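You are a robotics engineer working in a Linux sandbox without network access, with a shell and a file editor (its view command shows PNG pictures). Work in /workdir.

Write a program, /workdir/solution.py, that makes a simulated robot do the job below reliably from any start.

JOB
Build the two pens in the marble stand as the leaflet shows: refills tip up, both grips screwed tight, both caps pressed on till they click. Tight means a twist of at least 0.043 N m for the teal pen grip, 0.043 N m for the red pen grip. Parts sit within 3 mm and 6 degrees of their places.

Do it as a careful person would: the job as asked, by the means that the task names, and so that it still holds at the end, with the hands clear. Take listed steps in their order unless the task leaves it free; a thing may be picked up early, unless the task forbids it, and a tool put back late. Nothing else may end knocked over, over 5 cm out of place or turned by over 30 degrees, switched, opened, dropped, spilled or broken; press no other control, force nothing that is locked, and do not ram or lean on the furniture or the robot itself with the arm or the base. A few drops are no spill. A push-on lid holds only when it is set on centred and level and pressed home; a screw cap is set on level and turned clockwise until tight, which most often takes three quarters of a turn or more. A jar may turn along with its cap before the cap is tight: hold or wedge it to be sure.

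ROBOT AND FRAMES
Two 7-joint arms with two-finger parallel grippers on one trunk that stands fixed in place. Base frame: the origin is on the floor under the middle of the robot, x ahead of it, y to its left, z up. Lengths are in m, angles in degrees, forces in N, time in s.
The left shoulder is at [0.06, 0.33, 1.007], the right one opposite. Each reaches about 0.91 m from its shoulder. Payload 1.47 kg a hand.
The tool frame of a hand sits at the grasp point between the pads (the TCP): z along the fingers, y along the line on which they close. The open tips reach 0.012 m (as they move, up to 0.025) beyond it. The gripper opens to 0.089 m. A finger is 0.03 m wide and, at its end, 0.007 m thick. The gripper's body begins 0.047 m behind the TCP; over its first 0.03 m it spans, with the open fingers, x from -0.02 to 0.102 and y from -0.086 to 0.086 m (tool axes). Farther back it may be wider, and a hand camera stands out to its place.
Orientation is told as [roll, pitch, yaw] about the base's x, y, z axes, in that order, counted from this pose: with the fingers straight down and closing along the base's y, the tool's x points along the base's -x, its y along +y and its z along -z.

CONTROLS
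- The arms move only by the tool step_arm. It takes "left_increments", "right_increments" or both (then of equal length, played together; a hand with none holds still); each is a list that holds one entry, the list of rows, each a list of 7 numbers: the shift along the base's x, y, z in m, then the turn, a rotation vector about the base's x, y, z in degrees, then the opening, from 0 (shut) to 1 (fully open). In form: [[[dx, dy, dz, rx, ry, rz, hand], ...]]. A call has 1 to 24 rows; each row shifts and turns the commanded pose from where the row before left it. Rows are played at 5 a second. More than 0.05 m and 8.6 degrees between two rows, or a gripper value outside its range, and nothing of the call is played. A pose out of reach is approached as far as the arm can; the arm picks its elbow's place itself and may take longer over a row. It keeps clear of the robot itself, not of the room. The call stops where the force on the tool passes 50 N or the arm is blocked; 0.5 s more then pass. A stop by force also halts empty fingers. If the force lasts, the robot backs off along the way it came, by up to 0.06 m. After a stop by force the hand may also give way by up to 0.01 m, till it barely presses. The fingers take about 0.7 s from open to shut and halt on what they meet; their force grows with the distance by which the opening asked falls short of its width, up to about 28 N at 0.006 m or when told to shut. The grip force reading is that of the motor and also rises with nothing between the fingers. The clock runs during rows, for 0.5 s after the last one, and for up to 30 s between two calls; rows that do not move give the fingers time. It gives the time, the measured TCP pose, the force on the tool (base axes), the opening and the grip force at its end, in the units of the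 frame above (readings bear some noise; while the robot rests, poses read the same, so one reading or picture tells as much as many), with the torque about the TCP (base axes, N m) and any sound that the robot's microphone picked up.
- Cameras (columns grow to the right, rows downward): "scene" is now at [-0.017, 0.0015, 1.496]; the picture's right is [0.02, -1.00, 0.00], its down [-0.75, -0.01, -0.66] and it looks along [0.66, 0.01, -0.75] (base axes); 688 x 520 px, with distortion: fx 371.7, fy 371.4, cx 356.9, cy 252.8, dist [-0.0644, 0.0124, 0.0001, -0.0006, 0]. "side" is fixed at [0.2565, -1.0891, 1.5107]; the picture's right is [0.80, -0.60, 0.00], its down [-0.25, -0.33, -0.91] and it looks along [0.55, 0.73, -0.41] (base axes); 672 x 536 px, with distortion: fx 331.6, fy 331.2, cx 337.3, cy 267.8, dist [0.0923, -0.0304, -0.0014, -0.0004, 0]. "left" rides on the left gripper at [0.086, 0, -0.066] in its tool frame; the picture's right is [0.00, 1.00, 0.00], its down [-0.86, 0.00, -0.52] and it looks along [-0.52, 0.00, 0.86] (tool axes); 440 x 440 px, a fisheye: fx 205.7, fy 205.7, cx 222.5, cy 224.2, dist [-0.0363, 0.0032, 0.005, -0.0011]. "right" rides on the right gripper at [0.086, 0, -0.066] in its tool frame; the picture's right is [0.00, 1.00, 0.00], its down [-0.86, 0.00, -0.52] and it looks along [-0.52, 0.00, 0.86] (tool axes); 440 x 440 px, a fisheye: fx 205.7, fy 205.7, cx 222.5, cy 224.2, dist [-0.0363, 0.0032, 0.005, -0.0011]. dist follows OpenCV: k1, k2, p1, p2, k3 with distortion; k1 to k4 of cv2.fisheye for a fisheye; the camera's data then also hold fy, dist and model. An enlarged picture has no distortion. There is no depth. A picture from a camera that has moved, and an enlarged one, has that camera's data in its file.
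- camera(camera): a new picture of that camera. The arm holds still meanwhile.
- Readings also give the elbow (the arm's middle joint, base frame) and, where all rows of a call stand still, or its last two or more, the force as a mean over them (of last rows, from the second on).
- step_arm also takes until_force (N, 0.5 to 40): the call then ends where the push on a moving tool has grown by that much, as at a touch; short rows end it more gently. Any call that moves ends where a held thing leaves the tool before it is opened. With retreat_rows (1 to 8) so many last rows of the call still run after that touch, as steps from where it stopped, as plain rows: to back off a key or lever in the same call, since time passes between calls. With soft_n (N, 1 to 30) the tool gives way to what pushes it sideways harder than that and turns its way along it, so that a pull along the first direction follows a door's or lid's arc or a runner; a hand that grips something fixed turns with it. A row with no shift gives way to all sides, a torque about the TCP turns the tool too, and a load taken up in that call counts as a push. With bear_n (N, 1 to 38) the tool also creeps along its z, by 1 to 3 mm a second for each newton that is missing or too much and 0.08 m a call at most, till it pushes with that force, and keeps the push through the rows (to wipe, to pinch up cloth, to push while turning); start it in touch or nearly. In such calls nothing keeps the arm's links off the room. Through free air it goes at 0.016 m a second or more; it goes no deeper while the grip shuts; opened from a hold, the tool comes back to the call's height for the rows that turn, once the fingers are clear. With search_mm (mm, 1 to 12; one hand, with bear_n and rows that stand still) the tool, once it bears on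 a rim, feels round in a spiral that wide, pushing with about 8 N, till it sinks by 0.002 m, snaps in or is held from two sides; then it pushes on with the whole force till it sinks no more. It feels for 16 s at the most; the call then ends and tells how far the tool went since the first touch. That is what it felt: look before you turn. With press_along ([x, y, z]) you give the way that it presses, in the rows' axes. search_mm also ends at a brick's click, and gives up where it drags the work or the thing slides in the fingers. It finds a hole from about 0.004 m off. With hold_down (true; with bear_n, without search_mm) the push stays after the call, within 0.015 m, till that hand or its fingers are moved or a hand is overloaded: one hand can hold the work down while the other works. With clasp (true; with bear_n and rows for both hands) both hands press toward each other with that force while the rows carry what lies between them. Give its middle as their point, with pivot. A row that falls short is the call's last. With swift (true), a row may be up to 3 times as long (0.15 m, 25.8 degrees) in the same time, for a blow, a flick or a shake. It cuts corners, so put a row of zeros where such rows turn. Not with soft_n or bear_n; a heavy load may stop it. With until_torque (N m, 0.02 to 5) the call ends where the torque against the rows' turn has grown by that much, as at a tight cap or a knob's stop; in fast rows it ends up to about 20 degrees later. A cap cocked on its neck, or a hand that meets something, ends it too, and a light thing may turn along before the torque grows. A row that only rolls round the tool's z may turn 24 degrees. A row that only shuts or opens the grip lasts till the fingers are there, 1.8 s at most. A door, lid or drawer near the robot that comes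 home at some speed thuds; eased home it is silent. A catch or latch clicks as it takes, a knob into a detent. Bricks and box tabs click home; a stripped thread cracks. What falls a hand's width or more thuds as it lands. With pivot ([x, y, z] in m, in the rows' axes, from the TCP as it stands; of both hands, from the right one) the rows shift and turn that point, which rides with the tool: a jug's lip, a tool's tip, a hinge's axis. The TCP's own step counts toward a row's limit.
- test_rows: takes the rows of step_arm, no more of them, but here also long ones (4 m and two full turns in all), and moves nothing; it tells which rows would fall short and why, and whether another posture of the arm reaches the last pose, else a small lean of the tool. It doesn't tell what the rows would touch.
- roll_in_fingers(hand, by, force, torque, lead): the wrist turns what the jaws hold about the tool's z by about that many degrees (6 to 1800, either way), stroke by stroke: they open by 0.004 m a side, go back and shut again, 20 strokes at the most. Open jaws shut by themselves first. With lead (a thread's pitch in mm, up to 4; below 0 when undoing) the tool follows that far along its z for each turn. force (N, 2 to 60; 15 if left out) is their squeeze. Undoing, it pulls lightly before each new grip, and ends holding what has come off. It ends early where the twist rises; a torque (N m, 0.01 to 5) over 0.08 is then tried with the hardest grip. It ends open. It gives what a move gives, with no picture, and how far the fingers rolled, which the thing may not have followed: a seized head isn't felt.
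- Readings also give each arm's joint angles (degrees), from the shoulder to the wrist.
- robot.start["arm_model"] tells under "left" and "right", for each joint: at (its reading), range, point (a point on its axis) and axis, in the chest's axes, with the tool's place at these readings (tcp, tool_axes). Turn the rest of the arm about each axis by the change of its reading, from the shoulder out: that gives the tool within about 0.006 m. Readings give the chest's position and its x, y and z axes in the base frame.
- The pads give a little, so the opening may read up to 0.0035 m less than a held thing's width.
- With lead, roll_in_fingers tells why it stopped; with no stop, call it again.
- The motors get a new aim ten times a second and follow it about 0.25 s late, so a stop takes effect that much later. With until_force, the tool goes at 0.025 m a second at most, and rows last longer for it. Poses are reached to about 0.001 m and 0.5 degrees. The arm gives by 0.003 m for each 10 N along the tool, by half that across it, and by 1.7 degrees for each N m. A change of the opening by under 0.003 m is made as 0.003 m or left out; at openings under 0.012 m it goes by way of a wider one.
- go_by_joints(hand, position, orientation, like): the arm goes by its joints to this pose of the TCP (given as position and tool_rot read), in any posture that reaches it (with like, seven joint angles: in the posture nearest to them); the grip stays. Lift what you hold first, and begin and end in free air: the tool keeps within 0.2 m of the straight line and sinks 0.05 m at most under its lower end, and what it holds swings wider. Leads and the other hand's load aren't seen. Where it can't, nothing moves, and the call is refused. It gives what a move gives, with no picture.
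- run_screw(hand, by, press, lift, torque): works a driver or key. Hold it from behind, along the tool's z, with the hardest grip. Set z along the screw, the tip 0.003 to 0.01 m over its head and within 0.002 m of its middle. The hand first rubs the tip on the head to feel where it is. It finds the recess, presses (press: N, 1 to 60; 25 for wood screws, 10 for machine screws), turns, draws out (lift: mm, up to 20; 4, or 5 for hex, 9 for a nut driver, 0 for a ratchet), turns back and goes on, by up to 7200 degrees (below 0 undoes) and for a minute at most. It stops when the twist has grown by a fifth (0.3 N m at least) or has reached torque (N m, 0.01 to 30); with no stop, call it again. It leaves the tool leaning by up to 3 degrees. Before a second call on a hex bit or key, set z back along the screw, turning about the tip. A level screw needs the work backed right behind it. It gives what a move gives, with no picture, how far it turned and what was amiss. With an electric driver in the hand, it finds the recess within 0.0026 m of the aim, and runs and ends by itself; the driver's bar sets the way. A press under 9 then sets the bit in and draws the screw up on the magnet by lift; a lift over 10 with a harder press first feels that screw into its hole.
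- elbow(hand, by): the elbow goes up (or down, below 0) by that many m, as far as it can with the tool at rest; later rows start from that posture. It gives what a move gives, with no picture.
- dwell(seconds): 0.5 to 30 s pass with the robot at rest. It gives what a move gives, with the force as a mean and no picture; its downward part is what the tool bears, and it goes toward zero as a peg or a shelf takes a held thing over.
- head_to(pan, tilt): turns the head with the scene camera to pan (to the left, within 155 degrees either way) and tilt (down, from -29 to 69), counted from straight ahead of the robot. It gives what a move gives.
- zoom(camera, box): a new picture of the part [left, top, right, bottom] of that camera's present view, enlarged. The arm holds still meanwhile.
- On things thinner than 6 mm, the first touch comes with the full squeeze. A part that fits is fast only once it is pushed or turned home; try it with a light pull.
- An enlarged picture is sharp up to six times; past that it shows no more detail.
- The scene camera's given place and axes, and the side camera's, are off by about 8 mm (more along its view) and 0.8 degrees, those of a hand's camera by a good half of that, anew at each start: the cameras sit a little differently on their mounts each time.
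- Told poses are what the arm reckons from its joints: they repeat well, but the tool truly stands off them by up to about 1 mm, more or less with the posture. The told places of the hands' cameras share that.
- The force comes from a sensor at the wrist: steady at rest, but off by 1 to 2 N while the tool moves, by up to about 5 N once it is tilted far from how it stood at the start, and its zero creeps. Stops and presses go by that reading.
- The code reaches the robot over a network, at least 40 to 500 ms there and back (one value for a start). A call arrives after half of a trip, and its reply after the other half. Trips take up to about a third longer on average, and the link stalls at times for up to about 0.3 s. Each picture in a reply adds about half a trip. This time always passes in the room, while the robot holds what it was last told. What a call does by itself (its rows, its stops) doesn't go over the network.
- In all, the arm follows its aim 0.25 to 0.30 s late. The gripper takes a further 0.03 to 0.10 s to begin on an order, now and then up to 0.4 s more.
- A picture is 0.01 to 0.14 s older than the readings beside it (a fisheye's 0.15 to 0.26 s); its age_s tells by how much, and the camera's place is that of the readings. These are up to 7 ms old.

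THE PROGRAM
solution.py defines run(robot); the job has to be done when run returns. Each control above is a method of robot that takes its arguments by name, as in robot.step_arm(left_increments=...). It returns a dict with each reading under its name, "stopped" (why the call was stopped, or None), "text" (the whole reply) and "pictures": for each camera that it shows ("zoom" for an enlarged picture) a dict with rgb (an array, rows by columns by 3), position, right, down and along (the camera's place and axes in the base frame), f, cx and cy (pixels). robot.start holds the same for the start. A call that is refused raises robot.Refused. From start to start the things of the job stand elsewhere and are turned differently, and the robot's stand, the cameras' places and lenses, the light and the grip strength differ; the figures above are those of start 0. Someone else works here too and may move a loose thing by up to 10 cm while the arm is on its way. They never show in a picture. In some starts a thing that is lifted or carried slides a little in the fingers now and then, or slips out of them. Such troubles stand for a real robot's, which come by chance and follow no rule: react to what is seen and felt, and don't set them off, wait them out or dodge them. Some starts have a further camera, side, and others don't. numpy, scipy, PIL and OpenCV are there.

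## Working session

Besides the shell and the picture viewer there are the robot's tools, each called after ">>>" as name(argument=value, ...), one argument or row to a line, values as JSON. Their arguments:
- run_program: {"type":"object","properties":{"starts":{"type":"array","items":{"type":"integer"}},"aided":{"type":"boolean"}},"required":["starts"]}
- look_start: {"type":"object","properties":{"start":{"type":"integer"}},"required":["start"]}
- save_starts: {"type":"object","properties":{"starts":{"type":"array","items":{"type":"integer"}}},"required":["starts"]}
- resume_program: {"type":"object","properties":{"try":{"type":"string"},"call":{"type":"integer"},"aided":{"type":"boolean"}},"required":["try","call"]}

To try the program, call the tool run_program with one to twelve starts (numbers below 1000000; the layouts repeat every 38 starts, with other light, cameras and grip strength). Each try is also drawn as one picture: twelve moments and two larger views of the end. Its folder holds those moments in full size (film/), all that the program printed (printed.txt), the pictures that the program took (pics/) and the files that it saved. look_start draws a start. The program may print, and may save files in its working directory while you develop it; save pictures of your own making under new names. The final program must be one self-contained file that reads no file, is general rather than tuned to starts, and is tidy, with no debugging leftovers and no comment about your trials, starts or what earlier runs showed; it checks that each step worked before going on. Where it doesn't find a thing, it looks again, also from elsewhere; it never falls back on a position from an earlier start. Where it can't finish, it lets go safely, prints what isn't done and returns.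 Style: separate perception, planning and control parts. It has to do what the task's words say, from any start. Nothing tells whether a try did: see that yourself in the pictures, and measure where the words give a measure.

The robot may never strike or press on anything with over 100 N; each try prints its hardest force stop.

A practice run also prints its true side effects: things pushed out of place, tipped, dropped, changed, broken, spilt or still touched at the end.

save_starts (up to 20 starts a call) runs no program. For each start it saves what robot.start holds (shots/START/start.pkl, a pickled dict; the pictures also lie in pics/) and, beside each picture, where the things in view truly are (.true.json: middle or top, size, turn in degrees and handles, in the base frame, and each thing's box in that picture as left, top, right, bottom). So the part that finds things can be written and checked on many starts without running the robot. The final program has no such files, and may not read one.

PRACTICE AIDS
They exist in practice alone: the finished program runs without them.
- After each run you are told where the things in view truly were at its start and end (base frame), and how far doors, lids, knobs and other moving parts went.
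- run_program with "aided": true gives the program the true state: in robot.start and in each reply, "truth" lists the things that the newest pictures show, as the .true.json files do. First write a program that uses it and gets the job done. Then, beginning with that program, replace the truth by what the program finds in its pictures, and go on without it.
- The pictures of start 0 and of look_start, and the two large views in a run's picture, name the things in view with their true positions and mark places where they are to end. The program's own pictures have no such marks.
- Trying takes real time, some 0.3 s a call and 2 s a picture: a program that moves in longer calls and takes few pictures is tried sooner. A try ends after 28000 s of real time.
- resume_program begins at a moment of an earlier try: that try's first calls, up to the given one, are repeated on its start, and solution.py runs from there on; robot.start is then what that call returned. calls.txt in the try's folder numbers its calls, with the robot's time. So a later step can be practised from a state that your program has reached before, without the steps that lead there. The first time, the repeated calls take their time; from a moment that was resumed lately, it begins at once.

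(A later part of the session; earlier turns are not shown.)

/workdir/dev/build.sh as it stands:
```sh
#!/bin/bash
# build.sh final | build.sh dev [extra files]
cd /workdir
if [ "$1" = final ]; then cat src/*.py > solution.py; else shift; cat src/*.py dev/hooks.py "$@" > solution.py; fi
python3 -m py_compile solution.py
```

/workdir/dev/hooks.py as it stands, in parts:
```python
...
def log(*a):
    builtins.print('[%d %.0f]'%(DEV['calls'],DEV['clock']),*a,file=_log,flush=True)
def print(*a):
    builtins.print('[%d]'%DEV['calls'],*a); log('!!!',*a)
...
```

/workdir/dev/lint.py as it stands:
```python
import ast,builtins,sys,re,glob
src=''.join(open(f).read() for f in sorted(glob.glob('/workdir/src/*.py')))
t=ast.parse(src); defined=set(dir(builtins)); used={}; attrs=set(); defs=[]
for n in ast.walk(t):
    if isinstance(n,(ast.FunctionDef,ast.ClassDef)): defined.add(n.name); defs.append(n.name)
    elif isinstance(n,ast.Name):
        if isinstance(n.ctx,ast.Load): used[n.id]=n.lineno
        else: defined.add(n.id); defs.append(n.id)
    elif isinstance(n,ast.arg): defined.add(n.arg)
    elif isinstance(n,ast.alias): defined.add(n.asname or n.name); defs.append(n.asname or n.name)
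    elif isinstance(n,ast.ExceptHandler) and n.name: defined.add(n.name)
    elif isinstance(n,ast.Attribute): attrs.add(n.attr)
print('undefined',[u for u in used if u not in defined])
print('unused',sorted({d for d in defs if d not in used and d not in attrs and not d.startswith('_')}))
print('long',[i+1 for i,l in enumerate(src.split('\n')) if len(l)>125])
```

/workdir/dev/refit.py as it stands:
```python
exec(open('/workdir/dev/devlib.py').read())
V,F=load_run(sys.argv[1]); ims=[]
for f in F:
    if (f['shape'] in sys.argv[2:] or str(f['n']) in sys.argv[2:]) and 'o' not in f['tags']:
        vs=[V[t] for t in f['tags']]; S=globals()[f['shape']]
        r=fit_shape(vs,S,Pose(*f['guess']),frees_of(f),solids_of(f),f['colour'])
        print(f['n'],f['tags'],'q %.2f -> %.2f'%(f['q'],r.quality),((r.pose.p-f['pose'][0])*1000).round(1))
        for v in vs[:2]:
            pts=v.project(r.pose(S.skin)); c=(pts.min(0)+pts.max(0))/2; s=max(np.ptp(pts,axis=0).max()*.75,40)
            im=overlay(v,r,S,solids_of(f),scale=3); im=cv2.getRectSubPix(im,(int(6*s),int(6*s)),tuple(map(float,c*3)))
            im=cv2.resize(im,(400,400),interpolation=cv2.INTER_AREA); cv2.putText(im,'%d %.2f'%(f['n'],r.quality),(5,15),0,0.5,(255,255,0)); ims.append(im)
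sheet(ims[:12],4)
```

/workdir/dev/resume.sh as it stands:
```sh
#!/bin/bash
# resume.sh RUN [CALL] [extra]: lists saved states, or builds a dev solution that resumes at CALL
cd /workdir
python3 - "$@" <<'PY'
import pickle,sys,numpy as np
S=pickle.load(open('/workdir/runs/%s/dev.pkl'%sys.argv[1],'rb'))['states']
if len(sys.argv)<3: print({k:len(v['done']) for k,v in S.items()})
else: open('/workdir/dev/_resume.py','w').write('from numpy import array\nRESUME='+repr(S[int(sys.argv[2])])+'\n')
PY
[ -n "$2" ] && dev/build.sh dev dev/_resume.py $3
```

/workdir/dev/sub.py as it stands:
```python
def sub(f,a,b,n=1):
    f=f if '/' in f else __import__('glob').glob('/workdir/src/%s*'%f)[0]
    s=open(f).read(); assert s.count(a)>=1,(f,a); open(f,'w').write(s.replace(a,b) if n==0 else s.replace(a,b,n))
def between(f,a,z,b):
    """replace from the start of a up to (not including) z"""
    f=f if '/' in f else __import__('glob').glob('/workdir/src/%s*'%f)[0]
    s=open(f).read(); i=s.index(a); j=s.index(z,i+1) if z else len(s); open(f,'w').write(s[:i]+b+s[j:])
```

>>> run_program(
  starts=[76,77,80,82,122,86,91,99,106,107,111,113],
  aided=true,
)

```text
start 76: the program ran to its end; ended at 920 s after 435 calls; force stops 0; side effects: none; picture: runs/026_start76/film.png
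truly, at the start (base frame, m): teal pen barrel middle [0.647, 0.185, 0.794], turned -74.0 degrees; brass ring middle [0.533, -0.129, 0.744], turned 146.0 degrees; pen refill middle [0.579, 0.22, 0.809], turned -74.0 degrees; red pen barrel middle [0.632, 0.235, 0.794], turned -74.0 degrees; brass ring middle [0.572, -0.035, 0.744], turned -120.0 degrees; pen refill middle [0.594, 0.17, 0.809], turned -74.0 degrees; teal pen grip middle [0.527, 0.205, 0.78], turned -74.0 degrees; teal pen cap middle [0.568, 0.054, 0.748], turned -172.0 degrees; red pen grip middle [0.541, 0.155, 0.78], turned -74.0 degrees; red pen cap middle [0.548, -0.079, 0.748], turned -82.0 degrees; barrel rack middle [0.587, 0.195, 0.754], turned -74.0 degrees; peg board middle [0.62, -0.2, 0.752], turned -90.0 degrees; marble pen stand middle [0.67, -0.015, 0.76], turned -90.0 degrees; diamond border block middle [0.71, 0.41, 0.752], turned 89.0 degrees
truly, at the end (base frame, m): teal pen barrel middle [0.67, 0.03, 0.796], turned -91.0 degrees; brass ring middle [0.67, 0.03, 0.84], turned 166.0 degrees; pen refill middle [0.669, -0.06, 0.816], turned -106.0 degrees; red pen barrel middle [0.669, -0.06, 0.796], turned -150.0 degrees; brass ring middle [0.669, -0.06, 0.84], turned -140.0 degrees; pen refill middle [0.67, 0.03, 0.816], turned -75.0 degrees; teal pen grip middle [0.67, 0.03, 0.856], turned -100.0 degrees; teal pen cap middle [0.669, 0.03, 0.87], turned -91.0 degrees; red pen grip middle [0.669, -0.06, 0.856], turned -100.0 degrees; red pen cap middle [0.668, -0.06, 0.87], turned -88.0 degrees; leaflet middle [0.546, 0.68, 0.873], turned 90.0 degrees
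clock 920.3 calls 435

start 77: the program ran to its end; ended at 873 s after 500 calls; force stops 0; side effects: none; picture: runs/026_start77/film.png
truly, at the start (base frame, m): teal pen barrel middle [0.661, 0.224, 0.794], turned -79.0 degrees; brass ring middle [0.612, 0.029, 0.744], turned 177.0 degrees; pen refill middle [0.597, 0.264, 0.809], turned -79.0 degrees; red pen barrel middle [0.65, 0.275, 0.794], turned -79.0 degrees; brass ring middle [0.531, 0.035, 0.744], turned 31.0 degrees; pen refill middle [0.607, 0.213, 0.809], turned -79.0 degrees; teal pen grip middle [0.543, 0.253, 0.78], turned -79.0 degrees; teal pen cap middle [0.555, -0.043, 0.748], turned -65.0 degrees; red pen grip middle [0.553, 0.202, 0.78], turned -79.0 degrees; red pen cap middle [0.699, -0.096, 0.756], turned 19.0 degrees; marble pen stand middle [0.72, 0.035, 0.76], turned -90.0 degrees; peg board middle [0.687, -0.156, 0.752], turned -90.0 degrees; barrel rack middle [0.602, 0.239, 0.754], turned -79.0 degrees; leaflet middle [0.896, 0.016, 0.873], turned -85.0 degrees
truly, at the end (base frame, m): teal pen barrel middle [0.72, 0.08, 0.796], turned -91.0 degrees; brass ring middle [0.72, 0.08, 0.84], turned 179.0 degrees; pen refill middle [0.721, -0.01, 0.816], turned -106.0 degrees; red pen barrel middle [0.72, -0.01, 0.796], turned -90.0 degrees; brass ring middle [0.72, -0.01, 0.84], turned 11.0 degrees; pen refill middle [0.72, 0.08, 0.816], turned -95.0 degrees; teal pen grip middle [0.72, 0.08, 0.856], turned -100.0 degrees; teal pen cap middle [0.555, -0.043, 0.748], turned -65.0 degrees; red pen grip middle [0.721, -0.01, 0.863], turned -122.0 degrees; red pen cap middle [0.699, -0.096, 0.756], turned 19.0 degrees
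[281] Trouble with getting the red pen's grip put in place: it is not seen in its place.
[326] Trouble with getting the red pen's grip put in place: the part was not found.
[372] Trouble with getting the red pen's grip put in place: the part was not found.
[412] Trouble with getting the red pen's grip put in place: no hand can get at the part.
[455] Trouble with getting the red pen's grip put in place: the part was not found.
[499] Trouble with getting the red pen's grip put in place: the part was not found.
[500] Not done: the red pen's grip put in place.
[500] Not done: the red pen's grip screwed tight.
[500] Not done: the teal pen's cap put in place.
[500] Not done: the teal pen's cap turned to the front.
[500] Not done: the teal pen's cap pressed on.
[500] Not done: the teal pen's cap checked for its clip.
[500] Not done: the red pen's cap put in place.
[500] Not done: the red pen's cap turned to the front.
[500] Not done: the red pen's cap pressed on.
[500] Not done: the red pen's cap checked for its clip.
clock 873.3 calls 500

start 80: the program ran to its end; ended at 1236 s after 524 calls; force stops 0; side effects: none; picture: runs/026_start80/film.png
truly, at the start (base frame, m): teal pen barrel middle [0.748, 0.111, 0.794], turned -75.0 degrees; brass ring middle [0.601, -0.294, 0.744], turned -113.0 degrees; pen refill middle [0.681, 0.147, 0.809], turned -75.0 degrees; red pen barrel middle [0.734, 0.161, 0.794], turned -75.0 degrees; brass ring middle [0.642, -0.155, 0.744], turned 52.0 degrees; pen refill middle [0.695, 0.097, 0.809], turned -75.0 degrees; teal pen grip middle [0.628, 0.132, 0.78], turned -75.0 degrees; teal pen cap middle [0.583, -0.108, 0.748], turned 39.0 degrees; red pen grip middle [0.642, 0.082, 0.78], turned -75.0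 degrees; red pen cap middle [0.678, -0.012, 0.748], turned 146.0 degrees; barrel rack middle [0.688, 0.122, 0.754], turned -75.0 degrees
truly, at the end (base frame, m): teal pen barrel middle [0.77, -0.02, 0.796], turned -90.0 degrees; brass ring middle [0.77, -0.11, 0.84], turned -133.0 degrees; pen refill middle [0.77, -0.02, 0.816], turned -85.0 degrees; red pen barrel middle [0.77, -0.11, 0.796], turned -30.0 degrees; brass ring middle [0.769, -0.021, 0.84], turned 84.0 degrees; pen refill middle [0.77, -0.11, 0.816], turned -96.0 degrees; teal pen grip middle [0.77, -0.02, 0.856], turned -89.0 degrees; teal pen cap middle [0.769, -0.02, 0.87], turned -87.0 degrees; red pen grip middle [0.77, -0.11, 0.856], turned -100.0 degrees; red pen cap middle [0.769, -0.11, 0.87], turned -90.0 degrees
clock 1235.6 calls 524

start 82: the program ran to its end; ended at 978 s after 523 calls; force stops 0; side effects: none; picture: runs/026_start82/film.png
truly, at the start (base frame, m): teal pen barrel middle [0.738, 0.169, 0.794], turned -89.0 degrees; brass ring middle [0.803, 0.105, 0.744], turned 151.0 degrees; pen refill middle [0.683, 0.221, 0.809], turned -89.0 degrees; red pen barrel middle [0.738, 0.221, 0.794], turned -89.0 degrees; pen refill middle [0.683, 0.169, 0.809], turned -89.0 degrees; teal pen grip middle [0.628, 0.22, 0.78], turned -89.0 degrees; teal pen cap middle [0.61, -0.216, 0.748], turned 144.0 degrees; red pen grip middle [0.628, 0.168, 0.78], turned -89.0 degrees; red pen cap middle [0.634, -0.108, 0.761], turned 71.0 degrees; peg board middle [0.635, -0.081, 0.752], turned -88.0 degrees; barrel rack middle [0.683, 0.195, 0.754], turned -89.0 degrees
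truly, at the end (base frame, m): teal pen barrel middle [0.77, 0.03, 0.796], turned -90.0 degrees; brass ring middle [0.77, -0.061, 0.84], turned 180.0 degrees; pen refill middle [0.77, -0.061, 0.816], turned -74.0 degrees; red pen barrel middle [0.77, -0.06, 0.796], turned -90.0 degrees; brass ring middle [0.77, 0.03, 0.84], turned 41.0 degrees; pen refill middle [0.77, 0.03, 0.816], turned -107.0 degrees; teal pen grip middle [0.77, 0.03, 0.856], turned -115.0 degrees; teal pen cap middle [0.769, 0.03, 0.87], turned -91.0 degrees; red pen grip middle [0.77, -0.06, 0.856], turned -100.0 degrees; red pen cap middle [0.769, -0.06, 0.87], turned -90.0 degrees
clock 978.2 calls 523

start 122: the program ran to its end; ended at 749 s after 420 calls; force stops 0; side effects: none; picture: runs/026_start122/film.png
truly, at the start (base frame, m): teal pen barrel middle [0.688, 0.151, 0.794], turned -76.0 degrees; brass ring middle [0.512, -0.226, 0.744], turned -108.0 degrees; pen refill middle [0.622, 0.189, 0.809], turned -76.0 degrees; red pen barrel middle [0.675, 0.202, 0.794], turned -76.0 degrees; brass ring middle [0.639, -0.12, 0.744], turned -170.0 degrees; pen refill middle [0.634, 0.138, 0.809], turned -76.0 degrees; teal pen grip middle [0.568, 0.176, 0.78], turned -76.0 degrees; teal pen cap middle [0.809, -0.269, 0.748], turned -33.0 degrees; red pen grip middle [0.581, 0.125, 0.78], turned -76.0 degrees; red pen cap middle [0.558, -0.178, 0.748], turned 3.0 degrees; barrel rack middle [0.628, 0.163, 0.754], turned -76.0 degrees
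truly, at the end (base frame, m): teal pen barrel middle [0.72, 0.03, 0.796], turned -90.0 degrees; brass ring middle [0.719, -0.061, 0.84], turned -88.0 degrees; pen refill middle [0.72, 0.031, 0.816], turned -73.0 degrees; red pen barrel middle [0.72, -0.061, 0.796], turned -90.0 degrees; brass ring middle [0.72, 0.03, 0.84], turned -161.0 degrees; pen refill middle [0.72, -0.061, 0.816], turned -84.0 degrees; teal pen grip middle [0.721, 0.031, 0.863], turned -100.0 degrees; teal pen cap middle [0.809, -0.269, 0.748], turned -33.0 degrees; red pen grip middle [0.581, 0.125, 0.78], turned -76.0 degrees; red pen cap middle [0.558, -0.178, 0.748], turned 3.0 degrees; leaflet middle [0.596, 0.68, 0.873], turned 90.0 degrees
[199] Trouble with getting the teal pen's grip put in place: it is not seen in its place.
[245] Trouble with getting the teal pen's grip put in place: the part was not found.
[289] Trouble with getting the teal pen's grip put in place: the part was not found.
[334] Trouble with getting the teal pen's grip put in place: the part was not found.
[374] Trouble with getting the teal pen's grip put in place: the grip is not where it was.
[419] Trouble with getting the teal pen's grip put in place: the part was not found.
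[420] Not done: the teal pen's grip put in place.
[420] Not done: the teal pen's grip screwed tight.
[420] Not done: the red pen's grip put in place.
[420] Not done: the red pen's grip screwed tight.
[420] Not done: the teal pen's cap put in place.
[420] Not done: the teal pen's cap turned to the front.
[420] Not done: the teal pen's cap pressed on.
[420] Not done: the teal pen's cap checked for its clip.
[420] Not done: the red pen's cap put in place.
[420] Not done: the red pen's cap turned to the front.
[420] Not done: the red pen's cap pressed on.
[420] Not done: the red pen's cap checked for its clip.
clock 749.3 calls 420

start 86: the program ran to its end; ended at 824 s after 433 calls; force stops 0; side effects: none; picture: runs/026_start86/film.png
truly, at the start (base frame, m): teal pen barrel middle [0.632, 0.073, 0.794], turned -122.0 degrees; brass ring middle [0.501, -0.086, 0.744], turned 30.0 degrees; pen refill middle [0.613, 0.146, 0.809], turned -122.0 degrees; red pen barrel middle [0.659, 0.117, 0.794], turned -122.0 degrees; brass ring middle [0.483, -0.241, 0.744], turned 42.0 degrees; pen refill middle [0.585, 0.102, 0.809], turned -122.0 degrees; teal pen grip middle [0.566, 0.175, 0.78], turned -122.0 degrees; teal pen cap middle [0.556, -0.159, 0.748], turned 70.0 degrees; red pen grip middle [0.538, 0.131, 0.78], turned -122.0 degrees; red pen cap middle [0.569, -0.205, 0.754], turned 108.0 degrees; barrel rack middle [0.599, 0.124, 0.754], turned -122.0 degrees; marble pen stand middle [0.67, -0.065, 0.76], turned -90.0 degrees
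truly, at the end (base frame, m): teal pen barrel middle [0.67, -0.02, 0.796], turned -90.0 degrees; brass ring middle [0.67, -0.11, 0.84], turned 41.0 degrees; pen refill middle [0.67, -0.11, 0.816], turned -141.0 degrees; red pen barrel middle [0.67, -0.11, 0.796], turned -150.0 degrees; brass ring middle [0.671, -0.019, 0.84], turned 62.0 degrees; pen refill middle [0.67, -0.02, 0.816], turned -131.0 degrees; teal pen grip middle [0.67, -0.02, 0.856], turned -139.0 degrees; teal pen cap middle [0.669, -0.02, 0.87], turned -90.0 degrees; red pen grip middle [0.67, -0.11, 0.856], turned -129.0 degrees; red pen cap middle [0.669, -0.11, 0.87], turned -89.0 degrees; leaflet middle [0.546, 0.63, 0.873], turned 90.0 degrees
clock 824.0 calls 433

start 91: the program ran to its end; ended at 1311 s after 696 calls; force stops 0; side effects: none; picture: runs/026_start91/film.png
truly, at the start (base frame, m): teal pen barrel middle [0.72, 0.23, 0.794], turned -72.0 degrees; brass ring middle [0.66, 0.096, 0.744], turned 163.0 degrees; pen refill middle [0.652, 0.263, 0.809], turned -72.0 degrees; red pen barrel middle [0.705, 0.28, 0.794], turned -72.0 degrees; brass ring middle [0.602, 0.064, 0.744], turned 153.0 degrees; pen refill middle [0.668, 0.214, 0.809], turned -72.0 degrees; teal pen grip middle [0.6, 0.247, 0.78], turned -72.0 degrees; teal pen cap middle [0.682, 0.047, 0.748], turned -109.0 degrees; red pen grip middle [0.615, 0.197, 0.78], turned -72.0 degrees; red pen cap middle [0.628, -0.112, 0.748], turned 56.0 degrees; barrel rack middle [0.66, 0.238, 0.754], turned -72.0 degrees
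truly, at the end (base frame, m): teal pen barrel middle [0.77, 0.079, 0.796], turned -91.0 degrees; brass ring middle [0.768, -0.011, 0.84], turned 143.0 degrees; pen refill middle [0.769, -0.011, 0.816], turned 166.0 degrees; red pen barrel middle [0.768, -0.011, 0.796], turned 30.0 degrees; brass ring middle [0.769, 0.08, 0.84], turned 152.0 degrees; pen refill middle [0.77, 0.08, 0.816], turned -95.0 degrees; teal pen grip middle [0.77, 0.079, 0.856], turned -79.0 degrees; teal pen cap middle [0.769, 0.079, 0.87], turned -91.0 degrees; red pen grip middle [0.768, -0.011, 0.856], turned -100.0 degrees; red pen cap middle [0.767, -0.011, 0.872], turned -90.0 degrees
[502] Trouble with getting the red pen's cap pressed on: the cap is not seen on the pen.
[538] Trouble with getting the red pen's cap pressed on: the cap is not seen on the pen.
[577] Trouble with getting the red pen's cap pressed on: the cap is not seen on the pen.
[615] Trouble with getting the red pen's cap pressed on: the cap is not seen on the pen.
[654] Trouble with getting the red pen's cap pressed on: the cap is not seen on the pen.
[693] Trouble with getting the red pen's cap pressed on: the cap is not seen on the pen.
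[696] Not done: the red pen's cap put in place.
[696] Not done: the red pen's cap turned to the front.
[696] Not done: the red pen's cap pressed on.
[696] Not done: the red pen's cap checked for its clip.
clock 1311.2 calls 696

start 99: the program ran to its end; ended at 1017 s after 484 calls; force stops 0; side effects: none; picture: runs/026_start99/film.png
truly, at the start (base frame, m): teal pen barrel middle [0.639, 0.149, 0.794], turned -86.0 degrees; brass ring middle [0.621, -0.066, 0.744], turned -22.0 degrees; pen refill middle [0.581, 0.197, 0.809], turned -86.0 degrees; red pen barrel middle [0.636, 0.2, 0.794], turned -86.0 degrees; brass ring middle [0.516, -0.154, 0.744], turned -38.0 degrees; pen refill middle [0.584, 0.145, 0.809], turned -86.0 degrees; teal pen grip middle [0.526, 0.194, 0.78], turned -86.0 degrees; teal pen cap middle [0.558, -0.017, 0.748], turned -2.0 degrees; red pen grip middle [0.53, 0.142, 0.78], turned -86.0 degrees; red pen cap middle [0.747, -0.198, 0.748], turned 5.0 degrees; barrel rack middle [0.583, 0.171, 0.754], turned -86.0 degrees
truly, at the end (base frame, m): teal pen barrel middle [0.72, 0.03, 0.796], turned -90.0 degrees; brass ring middle [0.72, 0.03, 0.84], turned -13.0 degrees; pen refill middle [0.72, 0.03, 0.816], turned -108.0 degrees; red pen barrel middle [0.72, -0.06, 0.796], turned -150.0 degrees; brass ring middle [0.72, -0.06, 0.84], turned 1.0 degrees; pen refill middle [0.72, -0.061, 0.816], turned -110.0 degrees; teal pen grip middle [0.72, 0.03, 0.856], turned -115.0 degrees; teal pen cap middle [0.719, 0.03, 0.87], turned -91.0 degrees; red pen grip middle [0.72, -0.06, 0.856], turned -89.0 degrees; red pen cap middle [0.719, -0.06, 0.87], turned -89.0 degrees; leaflet middle [0.596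, 0.68, 0.873], turned 90.0 degrees
clock 1016.7 calls 484

start 106: the program ran to its end; ended at 913 s after 444 calls; force stops 0; side effects: none; picture: runs/026_start106/film.png
truly, at the start (base frame, m): teal pen barrel middle [0.63, 0.25, 0.794], turned -56.0 degrees; brass ring middle [0.474, 0.035, 0.744], turned -120.0 degrees; pen refill middle [0.555, 0.261, 0.809], turned -56.0 degrees; red pen barrel middle [0.601, 0.292, 0.794], turned -56.0 degrees; brass ring middle [0.407, 0.028, 0.744], turned 92.0 degrees; pen refill middle [0.585, 0.218, 0.809], turned -56.0 degrees; teal pen grip middle [0.51, 0.23, 0.78], turned -56.0 degrees; teal pen cap middle [0.683, -0.201, 0.748], turned 41.0 degrees; red pen grip middle [0.539, 0.187, 0.78], turned -56.0 degrees; red pen cap middle [0.57, -0.075, 0.748], turned 35.0 degrees; barrel rack middle [0.57, 0.24, 0.754], turned -56.0 degrees; peg board middle [0.57, -0.15, 0.752], turned -90.0 degrees; diamond border block middle [0.66, 0.46, 0.752], turned 89.0 degrees; marble pen stand middle [0.62, 0.035, 0.76], turned -90.0 degrees; letter w block middle [0.729, 0.384, 0.752], turned 86.0 degrees; letter w block middle [0.729, 0.462, 0.752], turned 87.0 degrees
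truly, at the end (base frame, m): teal pen barrel middle [0.62, 0.08, 0.796], turned -90.0 degrees; brass ring middle [0.62, 0.08, 0.84], turned -161.0 degrees; pen refill middle [0.62, -0.01, 0.816], turned -73.0 degrees; red pen barrel middle [0.62, -0.01, 0.796], turned -150.0 degrees; brass ring middle [0.62, -0.011, 0.84], turned 120.0 degrees; pen refill middle [0.62, 0.08, 0.816], turned -73.0 degrees; teal pen grip middle [0.62, 0.08, 0.856], turned -76.0 degrees; teal pen cap middle [0.619, 0.08, 0.87], turned -89.0 degrees; red pen grip middle [0.62, -0.01, 0.856], turned -71.0 degrees; red pen cap middle [0.619, -0.01, 0.87], turned -92.0 degrees; leaflet middle [0.496, 0.73, 0.873], turned 90.0 degrees
clock 912.8 calls 444

start 107: the program ran to its end; ended at 1122 s after 512 calls; force stops 0; side effects: none; picture: runs/026_start107/film.png
truly, at the start (base frame, m): teal pen barrel middle [0.669, 0.115, 0.794], turned -78.0 degrees; brass ring middle [0.551, -0.158, 0.744], turned 175.0 degrees; pen refill middle [0.604, 0.154, 0.809], turned -78.0 degrees; red pen barrel middle [0.658, 0.166, 0.794], turned -78.0 degrees; pen refill middle [0.615, 0.103, 0.809], turned -78.0 degrees; teal pen grip middle [0.55, 0.142, 0.78], turned -78.0 degrees; teal pen cap middle [0.717, -0.178, 0.748], turned 67.0 degrees; red pen grip middle [0.561, 0.091, 0.78], turned -78.0 degrees; red pen cap middle [0.597, -0.23, 0.754], turned 128.0 degrees; barrel rack middle [0.61, 0.129, 0.754], turned -78.0 degrees; peg board middle [0.67, -0.25, 0.752], turned -90.0 degrees; marble pen stand middle [0.72, -0.065, 0.76], turned -90.0 degrees
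truly, at the end (base frame, m): teal pen barrel middle [0.72, -0.02, 0.796], turned -90.0 degrees; brass ring middle [0.72, -0.11, 0.84], turned 139.0 degrees; pen refill middle [0.72, -0.11, 0.816], turned -92.0 degrees; red pen barrel middle [0.72, -0.11, 0.796], turned -90.0 degrees; brass ring middle [0.72, -0.02, 0.84], turned 169.0 degrees; pen refill middle [0.72, -0.021, 0.816], turned -82.0 degrees; teal pen grip middle [0.72, -0.02, 0.856], turned -89.0 degrees; teal pen cap middle [0.719, -0.02, 0.87], turned -90.0 degrees; red pen grip middle [0.72, -0.11, 0.856], turned -100.0 degrees; red pen cap middle [0.719, -0.11, 0.87], turned -91.0 degrees; leaflet middle [0.596, 0.63, 0.873], turned 90.0 degrees
[111] Trouble with getting the red pen's ring put in place: the ring is not where it was.
[440] Trouble with getting the red pen's cap put in place: the right hand did not arrive: stopped in row 7 (right hand): the held thing left the tool; the commanded pose is now the measured one.
clock 1121.7 calls 512

start 111: the program ran to its end; ended at 1461 s after 660 calls; force stops 0; side effects: none; picture: runs/026_start111/film.png
truly, at the start (base frame, m): teal pen barrel middle [0.726, 0.177, 0.794], turned -97.0 degrees; brass ring middle [0.595, 0.122, 0.744], turned 139.0 degrees; pen refill middle [0.677, 0.235, 0.809], turned -97.0 degrees; red pen barrel middle [0.732, 0.229, 0.794], turned -97.0 degrees; brass ring middle [0.532, -0.149, 0.744], turned -72.0 degrees; pen refill middle [0.671, 0.183, 0.809], turned -97.0 degrees; teal pen grip middle [0.623, 0.242, 0.78], turned -97.0 degrees; teal pen cap middle [0.744, -0.183, 0.748], turned -176.0 degrees; red pen grip middle [0.616, 0.19, 0.78], turned -97.0 degrees;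 red pen cap middle [0.551, 0.011, 0.748], turned -73.0 degrees; barrel rack middle [0.674, 0.209, 0.754], turned -97.0 degrees; diamond border block middle [0.76, 0.41, 0.752], turned 89.0 degrees; peg board middle [0.67, -0.2, 0.752], turned -90.0 degrees; letter w block middle [0.829, 0.334, 0.752], turned 86.0 degrees; leaflet middle [0.596, 0.68, 0.873], turned 90.0 degrees; marble pen stand middle [0.72, -0.015, 0.76], turned -90.0 degrees
truly, at the end (base frame, m): teal pen barrel middle [0.72, 0.03, 0.796], turned -90.0 degrees; brass ring middle [0.72, 0.03, 0.84], turned 117.0 degrees; pen refill middle [0.72, -0.06, 0.816], turned -121.0 degrees; red pen barrel middle [0.72, -0.06, 0.796], turned -150.0 degrees; brass ring middle [0.72, -0.06, 0.84], turned -82.0 degrees; pen refill middle [0.72, 0.03, 0.816], turned -104.0 degrees; teal pen grip middle [0.72, 0.03, 0.856], turned -116.0 degrees; teal pen cap middle [0.719, 0.03, 0.87], turned -91.0 degrees; red pen grip middle [0.72, -0.06, 0.856], turned -125.0 degrees; red pen cap middle [0.719, -0.06, 0.87], turned -89.0 degrees; leaflet middle [0.596, 0.68, 0.873], turned 90.0 degrees
[382] Trouble with getting the teal pen's cap put in place: the left hand did not arrive: it fell short.
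[397] Trouble with getting the teal pen's cap put in place: the left hand did not arrive: it fell short.
[430] Trouble with getting the teal pen's cap put in place: the left hand did not arrive: it fell short.
[460] Trouble with getting the teal pen's cap put in place: the left hand did not arrive: it fell short.
clock 1460.8 calls 660

start 113: the program ran to its end; ended at 976 s after 500 calls; force stops 0; side effects: none; picture: runs/026_start113/film.png
truly, at the start (base frame, m): teal pen barrel middle [0.669, 0.094, 0.794], turned -109.0 degrees; brass ring middle [0.565, -0.295, 0.744], turned 46.0 degrees; pen refill middle [0.634, 0.161, 0.809], turned -109.0 degrees; red pen barrel middle [0.686, 0.143, 0.794], turned -109.0 degrees; brass ring middle [0.517, -0.142, 0.744], turned 165.0 degrees; pen refill middle [0.617, 0.112, 0.809], turned -109.0 degrees; teal pen grip middle [0.582, 0.179, 0.78], turned -109.0 degrees; teal pen cap middle [0.748, -0.297, 0.748], turned 99.0 degrees; red pen grip middle [0.565, 0.13, 0.78], turned -109.0 degrees; red pen cap middle [0.518, -0.047, 0.748], turned 64.0 degrees; barrel rack middle [0.625, 0.136, 0.754], turned -109.0 degrees
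truly, at the end (base frame, m): teal pen barrel middle [0.72, -0.02, 0.796], turned -90.0 degrees; brass ring middle [0.72, -0.021, 0.84], turned 64.0 degrees; pen refill middle [0.72, -0.02, 0.816], turned -105.0 degrees; red pen barrel middle [0.72, -0.11, 0.796], turned -150.0 degrees; brass ring middle [0.72, -0.111, 0.84], turned -150.0 degrees; pen refill middle [0.72, -0.11, 0.816], turned -123.0 degrees; teal pen grip middle [0.72, -0.02, 0.856], turned -129.0 degrees; teal pen cap middle [0.719, -0.02, 0.87], turned -90.0 degrees; red pen grip middle [0.72, -0.11, 0.856], turned -142.0 degrees; red pen cap middle [0.719, -0.11, 0.87], turned -91.0 degrees; leaflet middle [0.596, 0.63, 0.873], turned 90.0 degrees
[337] Trouble with getting the teal pen's cap put in place: the hand cannot bring it to the pen.
[350] Trouble with getting the teal pen's cap put in place: the hand cannot bring it to the pen.
[362] Trouble with getting the teal pen's cap put in place: the right hand did not arrive: stopped in row 19 (right hand): the held thing left the tool; the commanded pose is now the measured one.
clock 975.6 calls 500
```

```bash
cd /workdir
cat > dev/lg.sh <<'EOF'
#!/bin/bash
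# lg.sh RUN FROM TO [grep -v pattern]
awk -v a=$2 -v b=$3 '{n=substr($1,2)+0; if ($1 ~ /^\[/) keep=(n>=a && n<=b); if (keep) print}' /workdir/runs/$1/log.txt | grep -v "${4:-XXXX}" | sed 's/ T \[[^]]*\]//; s/np.float64//g; s/stopped in row//; s/the force on the tool changed by as much as was asked.*/FORCE/; s/, /,/g' | cut -c1-${W:-210}
EOF
chmod +x dev/lg.sh; dev/lg.sh 026_start77 268 281; echo; dev/lg.sh 026_start122 186 199
```

```text
[268 497]    . r 5 {'until_force': 3} [553.6,203.4,801.0] F [-0.6,0.2,0.0] op 0.0269 q [35,49,16,82,-21,29,12] 
[269 498]    . r 2  [553.6,203.4,801.0] F [-0.6,0.1,0.1] op 0.0122 q [35,49,16,82,-21,29,12] 
[270 500]    . r 7  [553.8,203.5,826.5] F [-0.7,-0.1,-0.1] op 0.0122 q [34,47,17,82,-20,32,11] 
[270 500] >> insert red
[271 505]    . r 20  [701.6,-18.1,927.3] F [-0.7,0.1,-0.2] op 0.0122 q [16,36,13,82,-10,41,6] 
[272 505]   fit139 GRIP q0.60 [699.3,-18.3,887.4] d [-1.0,-0.1,-0.0] ax [0.4,0.2,57.3] yaw -9.7 [272]
[272 505]   fit140 GRIP q0.77 [698.2,-18.8,885.6] d [-2.1,-0.6,-1.8] ax [0.4,0.2,57.3] yaw -9.7 [272]
[272 505] << find_in_hand ([698.4,-18.8,904.6],'guess',[700.3,-18.2,906.4],[('red pen grip',[700.0,-19.0,907.0],-100.0,0)])
[272 505]   fit141 BARREL_TOP q0.91 [719.7,-10.0,747.3] d [-0.0,-0.3,0.0] ax [0.0,0.0,57.3] yaw -0.1 [272]
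[273 507]    . r 5  [723.6,-9.0,924.4] F [-0.4,-0.2,0.0] op 0.0122 q [17,41,12,74,-11,43,5] 
[274 512]    . r 23 {'until_force': 3} [723.7,-8.5,883.4] F [-0.8,-0.1,0.7] op 0.0115 q [18,43,12,77,-12,38,6] {'stopped': ' 23 (right hand): FORCE
[275 514]    . r 2  [723.8,-8.5,883.3] F [-0.7,0.0,0.0] op 0.024 q [18,43,12,77,-12,38,6] 
[276 517]    . r 12  [545.6,-30.6,946.6] F [-0.6,0.0,0.4] op 0.024 q [14,5,18,128,-4,18,3] 
[277 517]   fit142 RING q0.81 [719.6,-9.8,835.3] d [-0.2,-0.1,0.0] ax [0.0,0.0,57.3] yaw 0.2 [277]
[277 517]   fit143 GRIP q0.87 [719.6,-9.4,843.4] d [0.0,0.3,4.1] ax [0.0,0.0,57.3] yaw 0.2 [277]
[277 517] << find_on_pen ((7.12),[('red pen grip',[721.0,-10.0,863.0],-122.0,2),('red pen barrel',[720.0,-10.0,796.0],-90.0,0)])
[278 519]    . r 6  [551.9,27.2,945.8] F [-0.6,-0.1,0.1] op 0.024 q [18,15,19,109,-8,37,6] 
[279 519]   fit144 RING q0.66 [720.1,-10.4,835.3] d [0.4,-0.7,0.0] ax [0.0,0.0,57.3] yaw 0.2 [279]
[279 519]   fit145 GRIP q0.67 [720.5,-9.8,843.1] d [0.3,0.6,3.8] ax [0.0,0.0,57.3] yaw 0.2 [279]
[279 519] << find_on_pen ((6.84),[('red pen grip',[721.0,-10.0,863.0],-122.0,2),('red pen barrel',[720.0,-10.0,796.0],-90.0,0)])
[280 521]    . r 8  [561.1,-96.6,947.1] F [-0.5,0.1,0.1] op 0.024 q [10,2,15,131,0,17,0] 
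[281 521]   fit146 RING q0.68 [720.1,-9.5,835.3] d [0.3,0.2,0.0] ax [0.0,0.0,57.3] yaw 0.2 [281]
[281 521]   fit147 GRIP q0.86 [720.1,-9.5,843.4] d [0.0,-0.0,4.1] ax [0.0,0.0,57.3] yaw 0.2 [281]
[281 521] << find_on_pen ((7.12),[('red pen grip',[721.0,-10.0,863.0],-122.0,2),('red pen barrel',[720.0,-10.0,796.0],-90.0,0)])
[281 521] !!! Trouble with getting the red pen's grip put in place: it is not seen in its place.
[281 521] >> recover  

[186 358]    . r 7  [569.1,175.6,826.4] F [0.1,-0.2,-0.4] op 0.012 q [27,46,22,84,-24,31,8] 
[186 358] >> insert teal
[187 362]    . r 16  [700.9,19.8,926.8] F [-0.3,-0.1,-0.2] op 0.012 q [16,40,19,76,-18,44,13] 
[188 362]   fit131 GRIP q0.61 [700.3,19.7,887.0] d [0.0,-0.1,-0.0] ax [0.2,-0.1,57.3] yaw -10.2 [188]
[188 362]   fit132 GRIP q0.75 [699.2,19.1,884.8] d [-1.1,-0.6,-2.2] ax [0.3,-0.1,57.3] yaw -10.2 [188]
[188 362] << find_in_hand ([699.3,19.1,903.8],'guess',[700.3,19.6,906.0],[('teal pen grip',[700.0,20.0,906.0],-100.0,0)])
[188 362]   fit133 BARREL_TOP q0.91 [720.1,29.7,747.3] d [-0.1,0.2,0.0] ax [0.0,0.0,57.3] yaw -0.0 [188]
[189 364]    . r 5  [722.1,30.2,924.1] F [-0.2,-0.1,-0.5] op 0.012 q [17,46,18,67,-18,47,12] 
[190 366]    . r 2  [721.0,29.2,923.0] F [-0.3,0.0,-0.3] op 0.012 q [17,45,18,68,-18,46,12] 
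[191 367]    . r 2  [721.3,31.0,923.9] F [0.0,0.0,-0.5] op 0.012 q [18,46,18,67,-18,47,12] 
[192 372]    . r 23 {'until_force': 3} [721.6,30.5,883.3] F [-0.1,0.1,0.8] op 0.012 q [18,48,17,70,-19,42,13] {'stopped': ' 23 (right hand): FORCE
[193 374]    . r 2  [721.6,30.4,883.3] F [-0.1,0.1,-0.2] op 0.0239 q [18,48,17,70,-19,42,13] 
[194 376]    . r 11  [546.3,4.6,929.3] F [-0.1,0.0,-0.3] op 0.0239 q [9,11,26,124,-12,16,9] 
[195 376]   fit134 RING q0.82 [721.4,29.5,835.3] d [1.2,0.0,-0.0] ax [0.0,0.0,57.3] yaw -0.1 [195]
[195 376]   fit135 GRIP q0.75 [721.4,30.1,843.5] d [0.0,0.6,4.2] ax [0.0,0.0,57.3] yaw -0.1 [195]
[195 376] << find_on_pen ((7.18),[('teal pen grip',[721.0,31.0,863.0],-100.0,2),('teal pen barrel',[720.0,30.0,796.0],-90.0,0)])
[196 379]    . r 6  [553.6,63.0,929.1] F [-0.4,-0.2,-0.3] op 0.0239 q [15,22,26,104,-15,36,10] 
[197 379]   fit136 RING q0.64 [721.4,29.3,835.3] d [1.2,-0.2,0.0] ax [0.0,0.0,57.3] yaw -0.1 [197]
[197 379]   fit137 GRIP q0.72 [721.7,29.9,843.3] d [0.4,0.6,4.0] ax [0.0,0.0,57.3] yaw -0.1 [197]
[197 379] << find_on_pen ((6.96),[('teal pen grip',[721.0,31.0,863.0],-100.0,2),('teal pen barrel',[720.0,30.0,796.0],-90.0,0)])
[198 382]    . r 8  [562.8,-61.3,929.5] F [-0.3,0.0,-0.1] op 0.0239 q [4,7,24,129,-7,15,6] 
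[199 382]   fit138 RING q0.66 [721.3,30.6,835.3] d [1.2,1.2,0.0] ax [0.0,0.0,57.3] yaw -0.1 [199]
[199 382]   fit139 GRIP q0.84 [721.3,30.8,843.7] d [-0.1,0.1,4.3] ax [0.0,0.0,57.3] yaw -0.1 [199]
[199 382] << find_on_pen ((7.31),[('teal pen grip',[721.0,31.0,863.0],-100.0,2),('teal pen barrel',[720.0,30.0,796.0],-90.0,0)])
[199 382] !!! Trouble with getting the teal pen's grip put in place: it is not seen in its place.
[199 382] >> recover  
```

```bash
cd /workdir && cat > dev/inhand.py <<'EOF'
import re,sys,glob,numpy as np
rows={}
for f in sorted(glob.glob('/workdir/runs/%s*/log.txt'%sys.argv[1])):
    L=open(f).read().split('\n')
    for i,l in enumerate(L):
        if '<< find_in_hand' in l:
            r,_,g,t=eval(l.split('find_in_hand ')[1])
            fl=[x for x in L[max(i-4,0):i] if '  fit' in x][-2:]
            q=[float(re.search(r' q([\d.]+)',x).group(1)) for x in fl]; d=[eval(re.search(r' d (\[.*?\])',x).group(1)) for x in fl]
            if not t: continue
            T=np.array(t[0][1]); k=t[0][0].split()[-1]
            rows.setdefault(k,[]).append((f.split('/')[-2][9:],l.split()[0][1:],q,(T-g).round(1),None if r is None else (np.array(r)-T).round(1),t[0][3],d[1]))
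for k,v in rows.items():
    print(k,len(v),'firm q',np.round(np.percentile([x[2][0] for x in v],[0,10,50]),2),'slid q',np.round(np.percentile([x[2][1] for x in v],[0,10,50]),2),'slid dz-true dz',np.round(np.percentile([x[6][2]-x[3][2] for x in v],[0,10,50,90,100]),1))
    for x in v:
        if x[4] is None or abs(x[3]).max()>1.6 or abs(x[4]).max()>1.3 or x[5]>2: print('   ',x[0],x[1],'q',x[2],'true-guess',x[3],'fit-true',x[4],'tilt',x[5])
EOF
python3 dev/inhand.py 026
```

```text
barrel 24 firm q [0.53 0.82 0.88] slid q [0.47 0.83 0.89] slid dz-true dz [-8.1 -0.6  0.   0.9  1.6]
    106 84 q [0.95, 0.95] true-guess [-0.2  0.1 -2.2] fit-true [-0.2  0.3  2.1] tilt 1
    111 80 q [0.94, 0.94] true-guess [-0.2 -1.8  1. ] fit-true [ 0.1  2.  -0.9] tilt 1
    122 65 q [0.53, 0.89] true-guess [ -0.2  -0.1 -11.1] fit-true [-0.3 -0.3  0.2] tilt 0
    82 61 q [0.89, 0.89] true-guess [1.8 0.1 0.8] fit-true [-1.8  0.1 -0.6] tilt 0
    91 63 q [0.93, 0.96] true-guess [ 0.6 -0.2 -2.4] fit-true [-0.3 -0.1  2.3] tilt 0
ring 24 firm q [0.8  0.82 0.92] slid q [0.79 0.86 0.94] slid dz-true dz [-2.  -1.6 -0.8 -0.1  1.4]
    106 105 q [0.8, 0.95] true-guess [-0.1 -0.2 -0.2] fit-true [-0.9  0.  -1.6] tilt 0
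    106 125 q [0.85, 0.96] true-guess [-0.5  0.3  0. ] fit-true [-1.  -0.8 -1.6] tilt 0
    111 103 q [0.95, 0.96] true-guess [-0.9 -1.4  0.4] fit-true [ 0.1  1.7 -0.4] tilt 0
    111 124 q [0.92, 0.93] true-guess [-0.6 -1.8  0.6] fit-true [ 0.4  1.8 -0.6] tilt 0
    76 123 q [0.88, 0.95] true-guess [ 0.1 -0.4  0.4] fit-true [-0.9  0.1 -1.5] tilt 0
    77 104 q [0.95, 0.96] true-guess [ 0.7 -0.8  1.3] fit-true [-0.6  0.6 -1.4] tilt 0
    91 126 q [0.97, 0.94] true-guess [-0.3  0.5 -1.9] fit-true [-0.2 -0.6  1.9] tilt 0
    99 107 q [0.85, 0.99] true-guess [-0.6 -0.1  0. ] fit-true [-0.8  0.7 -1.9] tilt 0
    99 129 q [0.89, 0.96] true-guess [0.4 0.2 0. ] fit-true [-1.2  0.2 -1.6] tilt 0
refill 24 firm q [0.6 0.7 0.8] slid q [0.67 0.7  0.78] slid dz-true dz [-8.9 -2.8  1.2  5.6  6.8]
    111 145 q [0.6, 0.67] true-guess [-2.  -1.5  0.2] fit-true [ 3.   1.9 -9. ] tilt 0
    82 173 q [0.71, 0.75] true-guess [1.  0.4 0.9] fit-true [-1.7  1.1 -0.9] tilt 0
    86 172 q [0.73, 0.78] true-guess [0.7 0.8 1.2] fit-true [-1.5 -1.7 -1.2] tilt 1
    91 169 q [0.9, 0.87] true-guess [-0.2  0.6 -1.6] fit-true [ 0.  -0.7  1.6] tilt 0
grip 23 firm q [0.59 0.6  0.79] slid q [0.7  0.74 0.77] slid dz-true dz [-2.9 -2.6 -2.1  0.9  3. ]
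    111 195 q [0.72, 0.75] true-guess [-1.9 -0.8 -0.3] fit-true [0.3 1.  0.3] tilt 2
    111 281 q [0.71, 0.76] true-guess [-1.1 -0.9  0.3] fit-true [-0.2  1.6 -0.3] tilt 1
    113 272 q [0.65, 0.76] true-guess [-0.5  0.5  0. ] fit-true [-0.5 -0.7 -2.4] tilt 0
    122 188 q [0.61, 0.75] true-guess [-0.3  0.4  0. ] fit-true [-0.7 -0.9 -2.2] tilt 0
    77 272 q [0.6, 0.77] true-guess [-0.3 -0.8  0.6] fit-true [-1.6  0.2 -2.4] tilt 0
    80 302 q [0.84, 0.78] true-guess [-1.3 -0.6 -1.8] fit-true [1.2 0.9 1.8] tilt 0
    82 310 q [0.76, 0.78] true-guess [0.9 0.1 0.9] fit-true [-1.7  0.7 -1. ] tilt 1
    86 193 q [0.59, 0.74] true-guess [1.6 1.3 0.5] fit-true [-2.5 -1.7 -2.5] tilt 0
    86 260 q [0.59, 0.74] true-guess [0.6 0.7 0.7] fit-true [-1.7 -1.1 -2.7] tilt 0
    91 192 q [0.92, 0.94] true-guess [-0.3  1.2 -2. ] fit-true [ 0.  -1.1  2. ] tilt 0
cap 21 firm q [0.73 0.75 0.83] slid q [0.55 0.66 0.84] slid dz-true dz [-3.4 -1.1  0.3  1.2  1.7]
    106 341 q [0.87, 0.87] true-guess [ 0.8  0.7 -0.9] fit-true [-1.2 -1.8  0.8] tilt 4
    106 395 q [0.9, 0.92] true-guess [ 2.   1.6 -0.3] fit-true [-1.6 -1.1  0.3] tilt 0
    111 428 q [0.76, 0.74] true-guess [-0.9 -2.3  0.1] fit-true [0.8 1.2 0. ] tilt 1
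    111 490 q [0.81, 0.83] true-guess [-0.9 -2.6 -0.3] fit-true [-0.1  1.9  0.3] tilt 1
    111 583 q [0.9, 0.89] true-guess [-0.2 -3.   0.5] fit-true [-0.5  2.1 -0.5] tilt 0
    80 402 q [0.92, 0.9] true-guess [ 1.4 -0.6 -1.8] fit-true [-1.  -0.2  1.8] tilt 0
    82 408 q [0.73, 0.76] true-guess [0.  0.  2.4] fit-true [ 0.1 -0.2 -2.3] tilt 1
    86 330 q [0.81, 0.55] true-guess [ 1.1  0.6 -0.4] fit-true [-0.1 -1.5  0.5] tilt 0
    86 389 q [0.81, 0.66] true-guess [1.9 1.6 0.2] fit-true [-1.4 -1.2 -0.1] tilt 0
    91 409 q [0.83, 0.84] true-guess [ 0.1  1.3 -2.3] fit-true [-1.3 -3.1  2.2] tilt 0
    91 472 q [0.86, 0.85] true-guess [ 1.9  0.8 -1.4] fit-true [-1.7 -1.7  1.4] tilt 1
    99 435 q [0.82, 0.82] true-guess [ 0.9  0.6 -1.2] fit-true [-0.6 -1.6  1.2] tilt 0
```

```bash
cd /workdir && for r in runs/026*; do echo $r $(grep '<< calibrate ' $r/log.txt | sed 's/.*calibrate //; s/, /,/g' | tr '\n' ' ') $(grep '<< calibrate_camera' $r/log.txt | sed 's/.*\]\], //; s/, .*//'); done | cut -c10-
```

```text
start106 ([4.6,-2.9,-3.5],[-0.08,-0.1,0.23],[619.9,34.8,738.9],0.06) ([1.5,0.2,-1.5],[-0.72,0.16,0.01],[620.2,35.0,741.4],-0.06) 1.16 1.28
start107 ([1.9,3.2,1.0],[0.07,0.29,0.09],[720.6,-64.7,739.8],-0.03) ([-5.1,0.4,4.8],[-0.14,-0.22,0.32],[720.5,-66.2,739.8],0.0) 1.14 1.21
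start111 ([-2.4,1.1,5.1],[-0.22,0.01,-0.41],[721.2,-13.7,739.3],0.31) ([6.6,-3.0,-8.4],[0.11,0.41,-0.15],[720.6,-13.8,739.3],-0.04) 1.15 1.27
start113 ([-1.1,-4.5,-5.2],[0.62,0.01,0.14],[720.6,-65.3,739.2],0.02) ([-3.4,3.8,15.0],[0.46,0.07,-0.16],[719.9,-65.3,738.2],-0.01) 1.22 1.42
start122 ([-4.2,4.4,-1.3],[-0.06,-0.17,0.32],[720.1,-15.5,739.6],0.02) ([-1.4,-2.0,-8.3],[0.12,0.35,0.14],[720.2,-15.6,739.0],-0.15) 1.15 1.15
start76 ([2.9,-0.8,-1.0],[-0.07,0.28,-0.32],[670.3,-15.4,739.8],-0.05) ([-1.9,3.4,11.5],[0.14,0.07,-0.02],[669.5,-15.0,739.9],-0.17) 1.13 1.29
start77 ([1.7,-0.5,-4.7],[-0.37,-0.28,-0.25],[718.8,35.4,739.4],0.32) ([0.6,-3.6,-0.5],[0.06,0.34,0.13],[720.4,35.3,739.2],0.03) 1.21 1.23
start80 ([-2.2,-4.5,-6.4],[-0.43,-0.14,-0.16],[770.1,-64.1,739.9],0.02) ([1.9,-1.0,5.1],[-0.22,0.25,0.12],[771.0,-64.2,740.8],0.03) 1.2 1.2
start82 ([3.7,3.0,-5.9],[0.01,0.26,-0.09],[769.9,-14.9,739.0],-0.06) ([-2.8,0.2,0.9],[0.09,0.36,0.1],[768.6,-15.0,739.1],-0.13) 1.18 1.58
start86 ([-5.3,-2.7,10.1],[0.16,0.11,-0.12],[669.2,-65.8,740.1],-0.43) ([-0.9,-1.7,3.3],[-0.19,0.45,-0.07],[669.3,-65.8,737.0],0.13) 1.19 1.28
start91 ([-6.5,-4.1,1.9],[0.27,0.32,0.17],[769.8,34.3,740.6],0.03) ([-0.1,3.0,-6.8],[0.51,0.21,0.02],[770.2,34.6,741.1],-0.04) 1.29 1.29
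start99 ([1.9,-6.9,-7.1],[0.04,-0.49,0.34],[719.9,-15.2,740.1],0.18) ([-1.3,2.2,6.1],[-0.21,0.44,0.03],[719.8,-15.2,739.9],-0.09) 1.37 1.19
```

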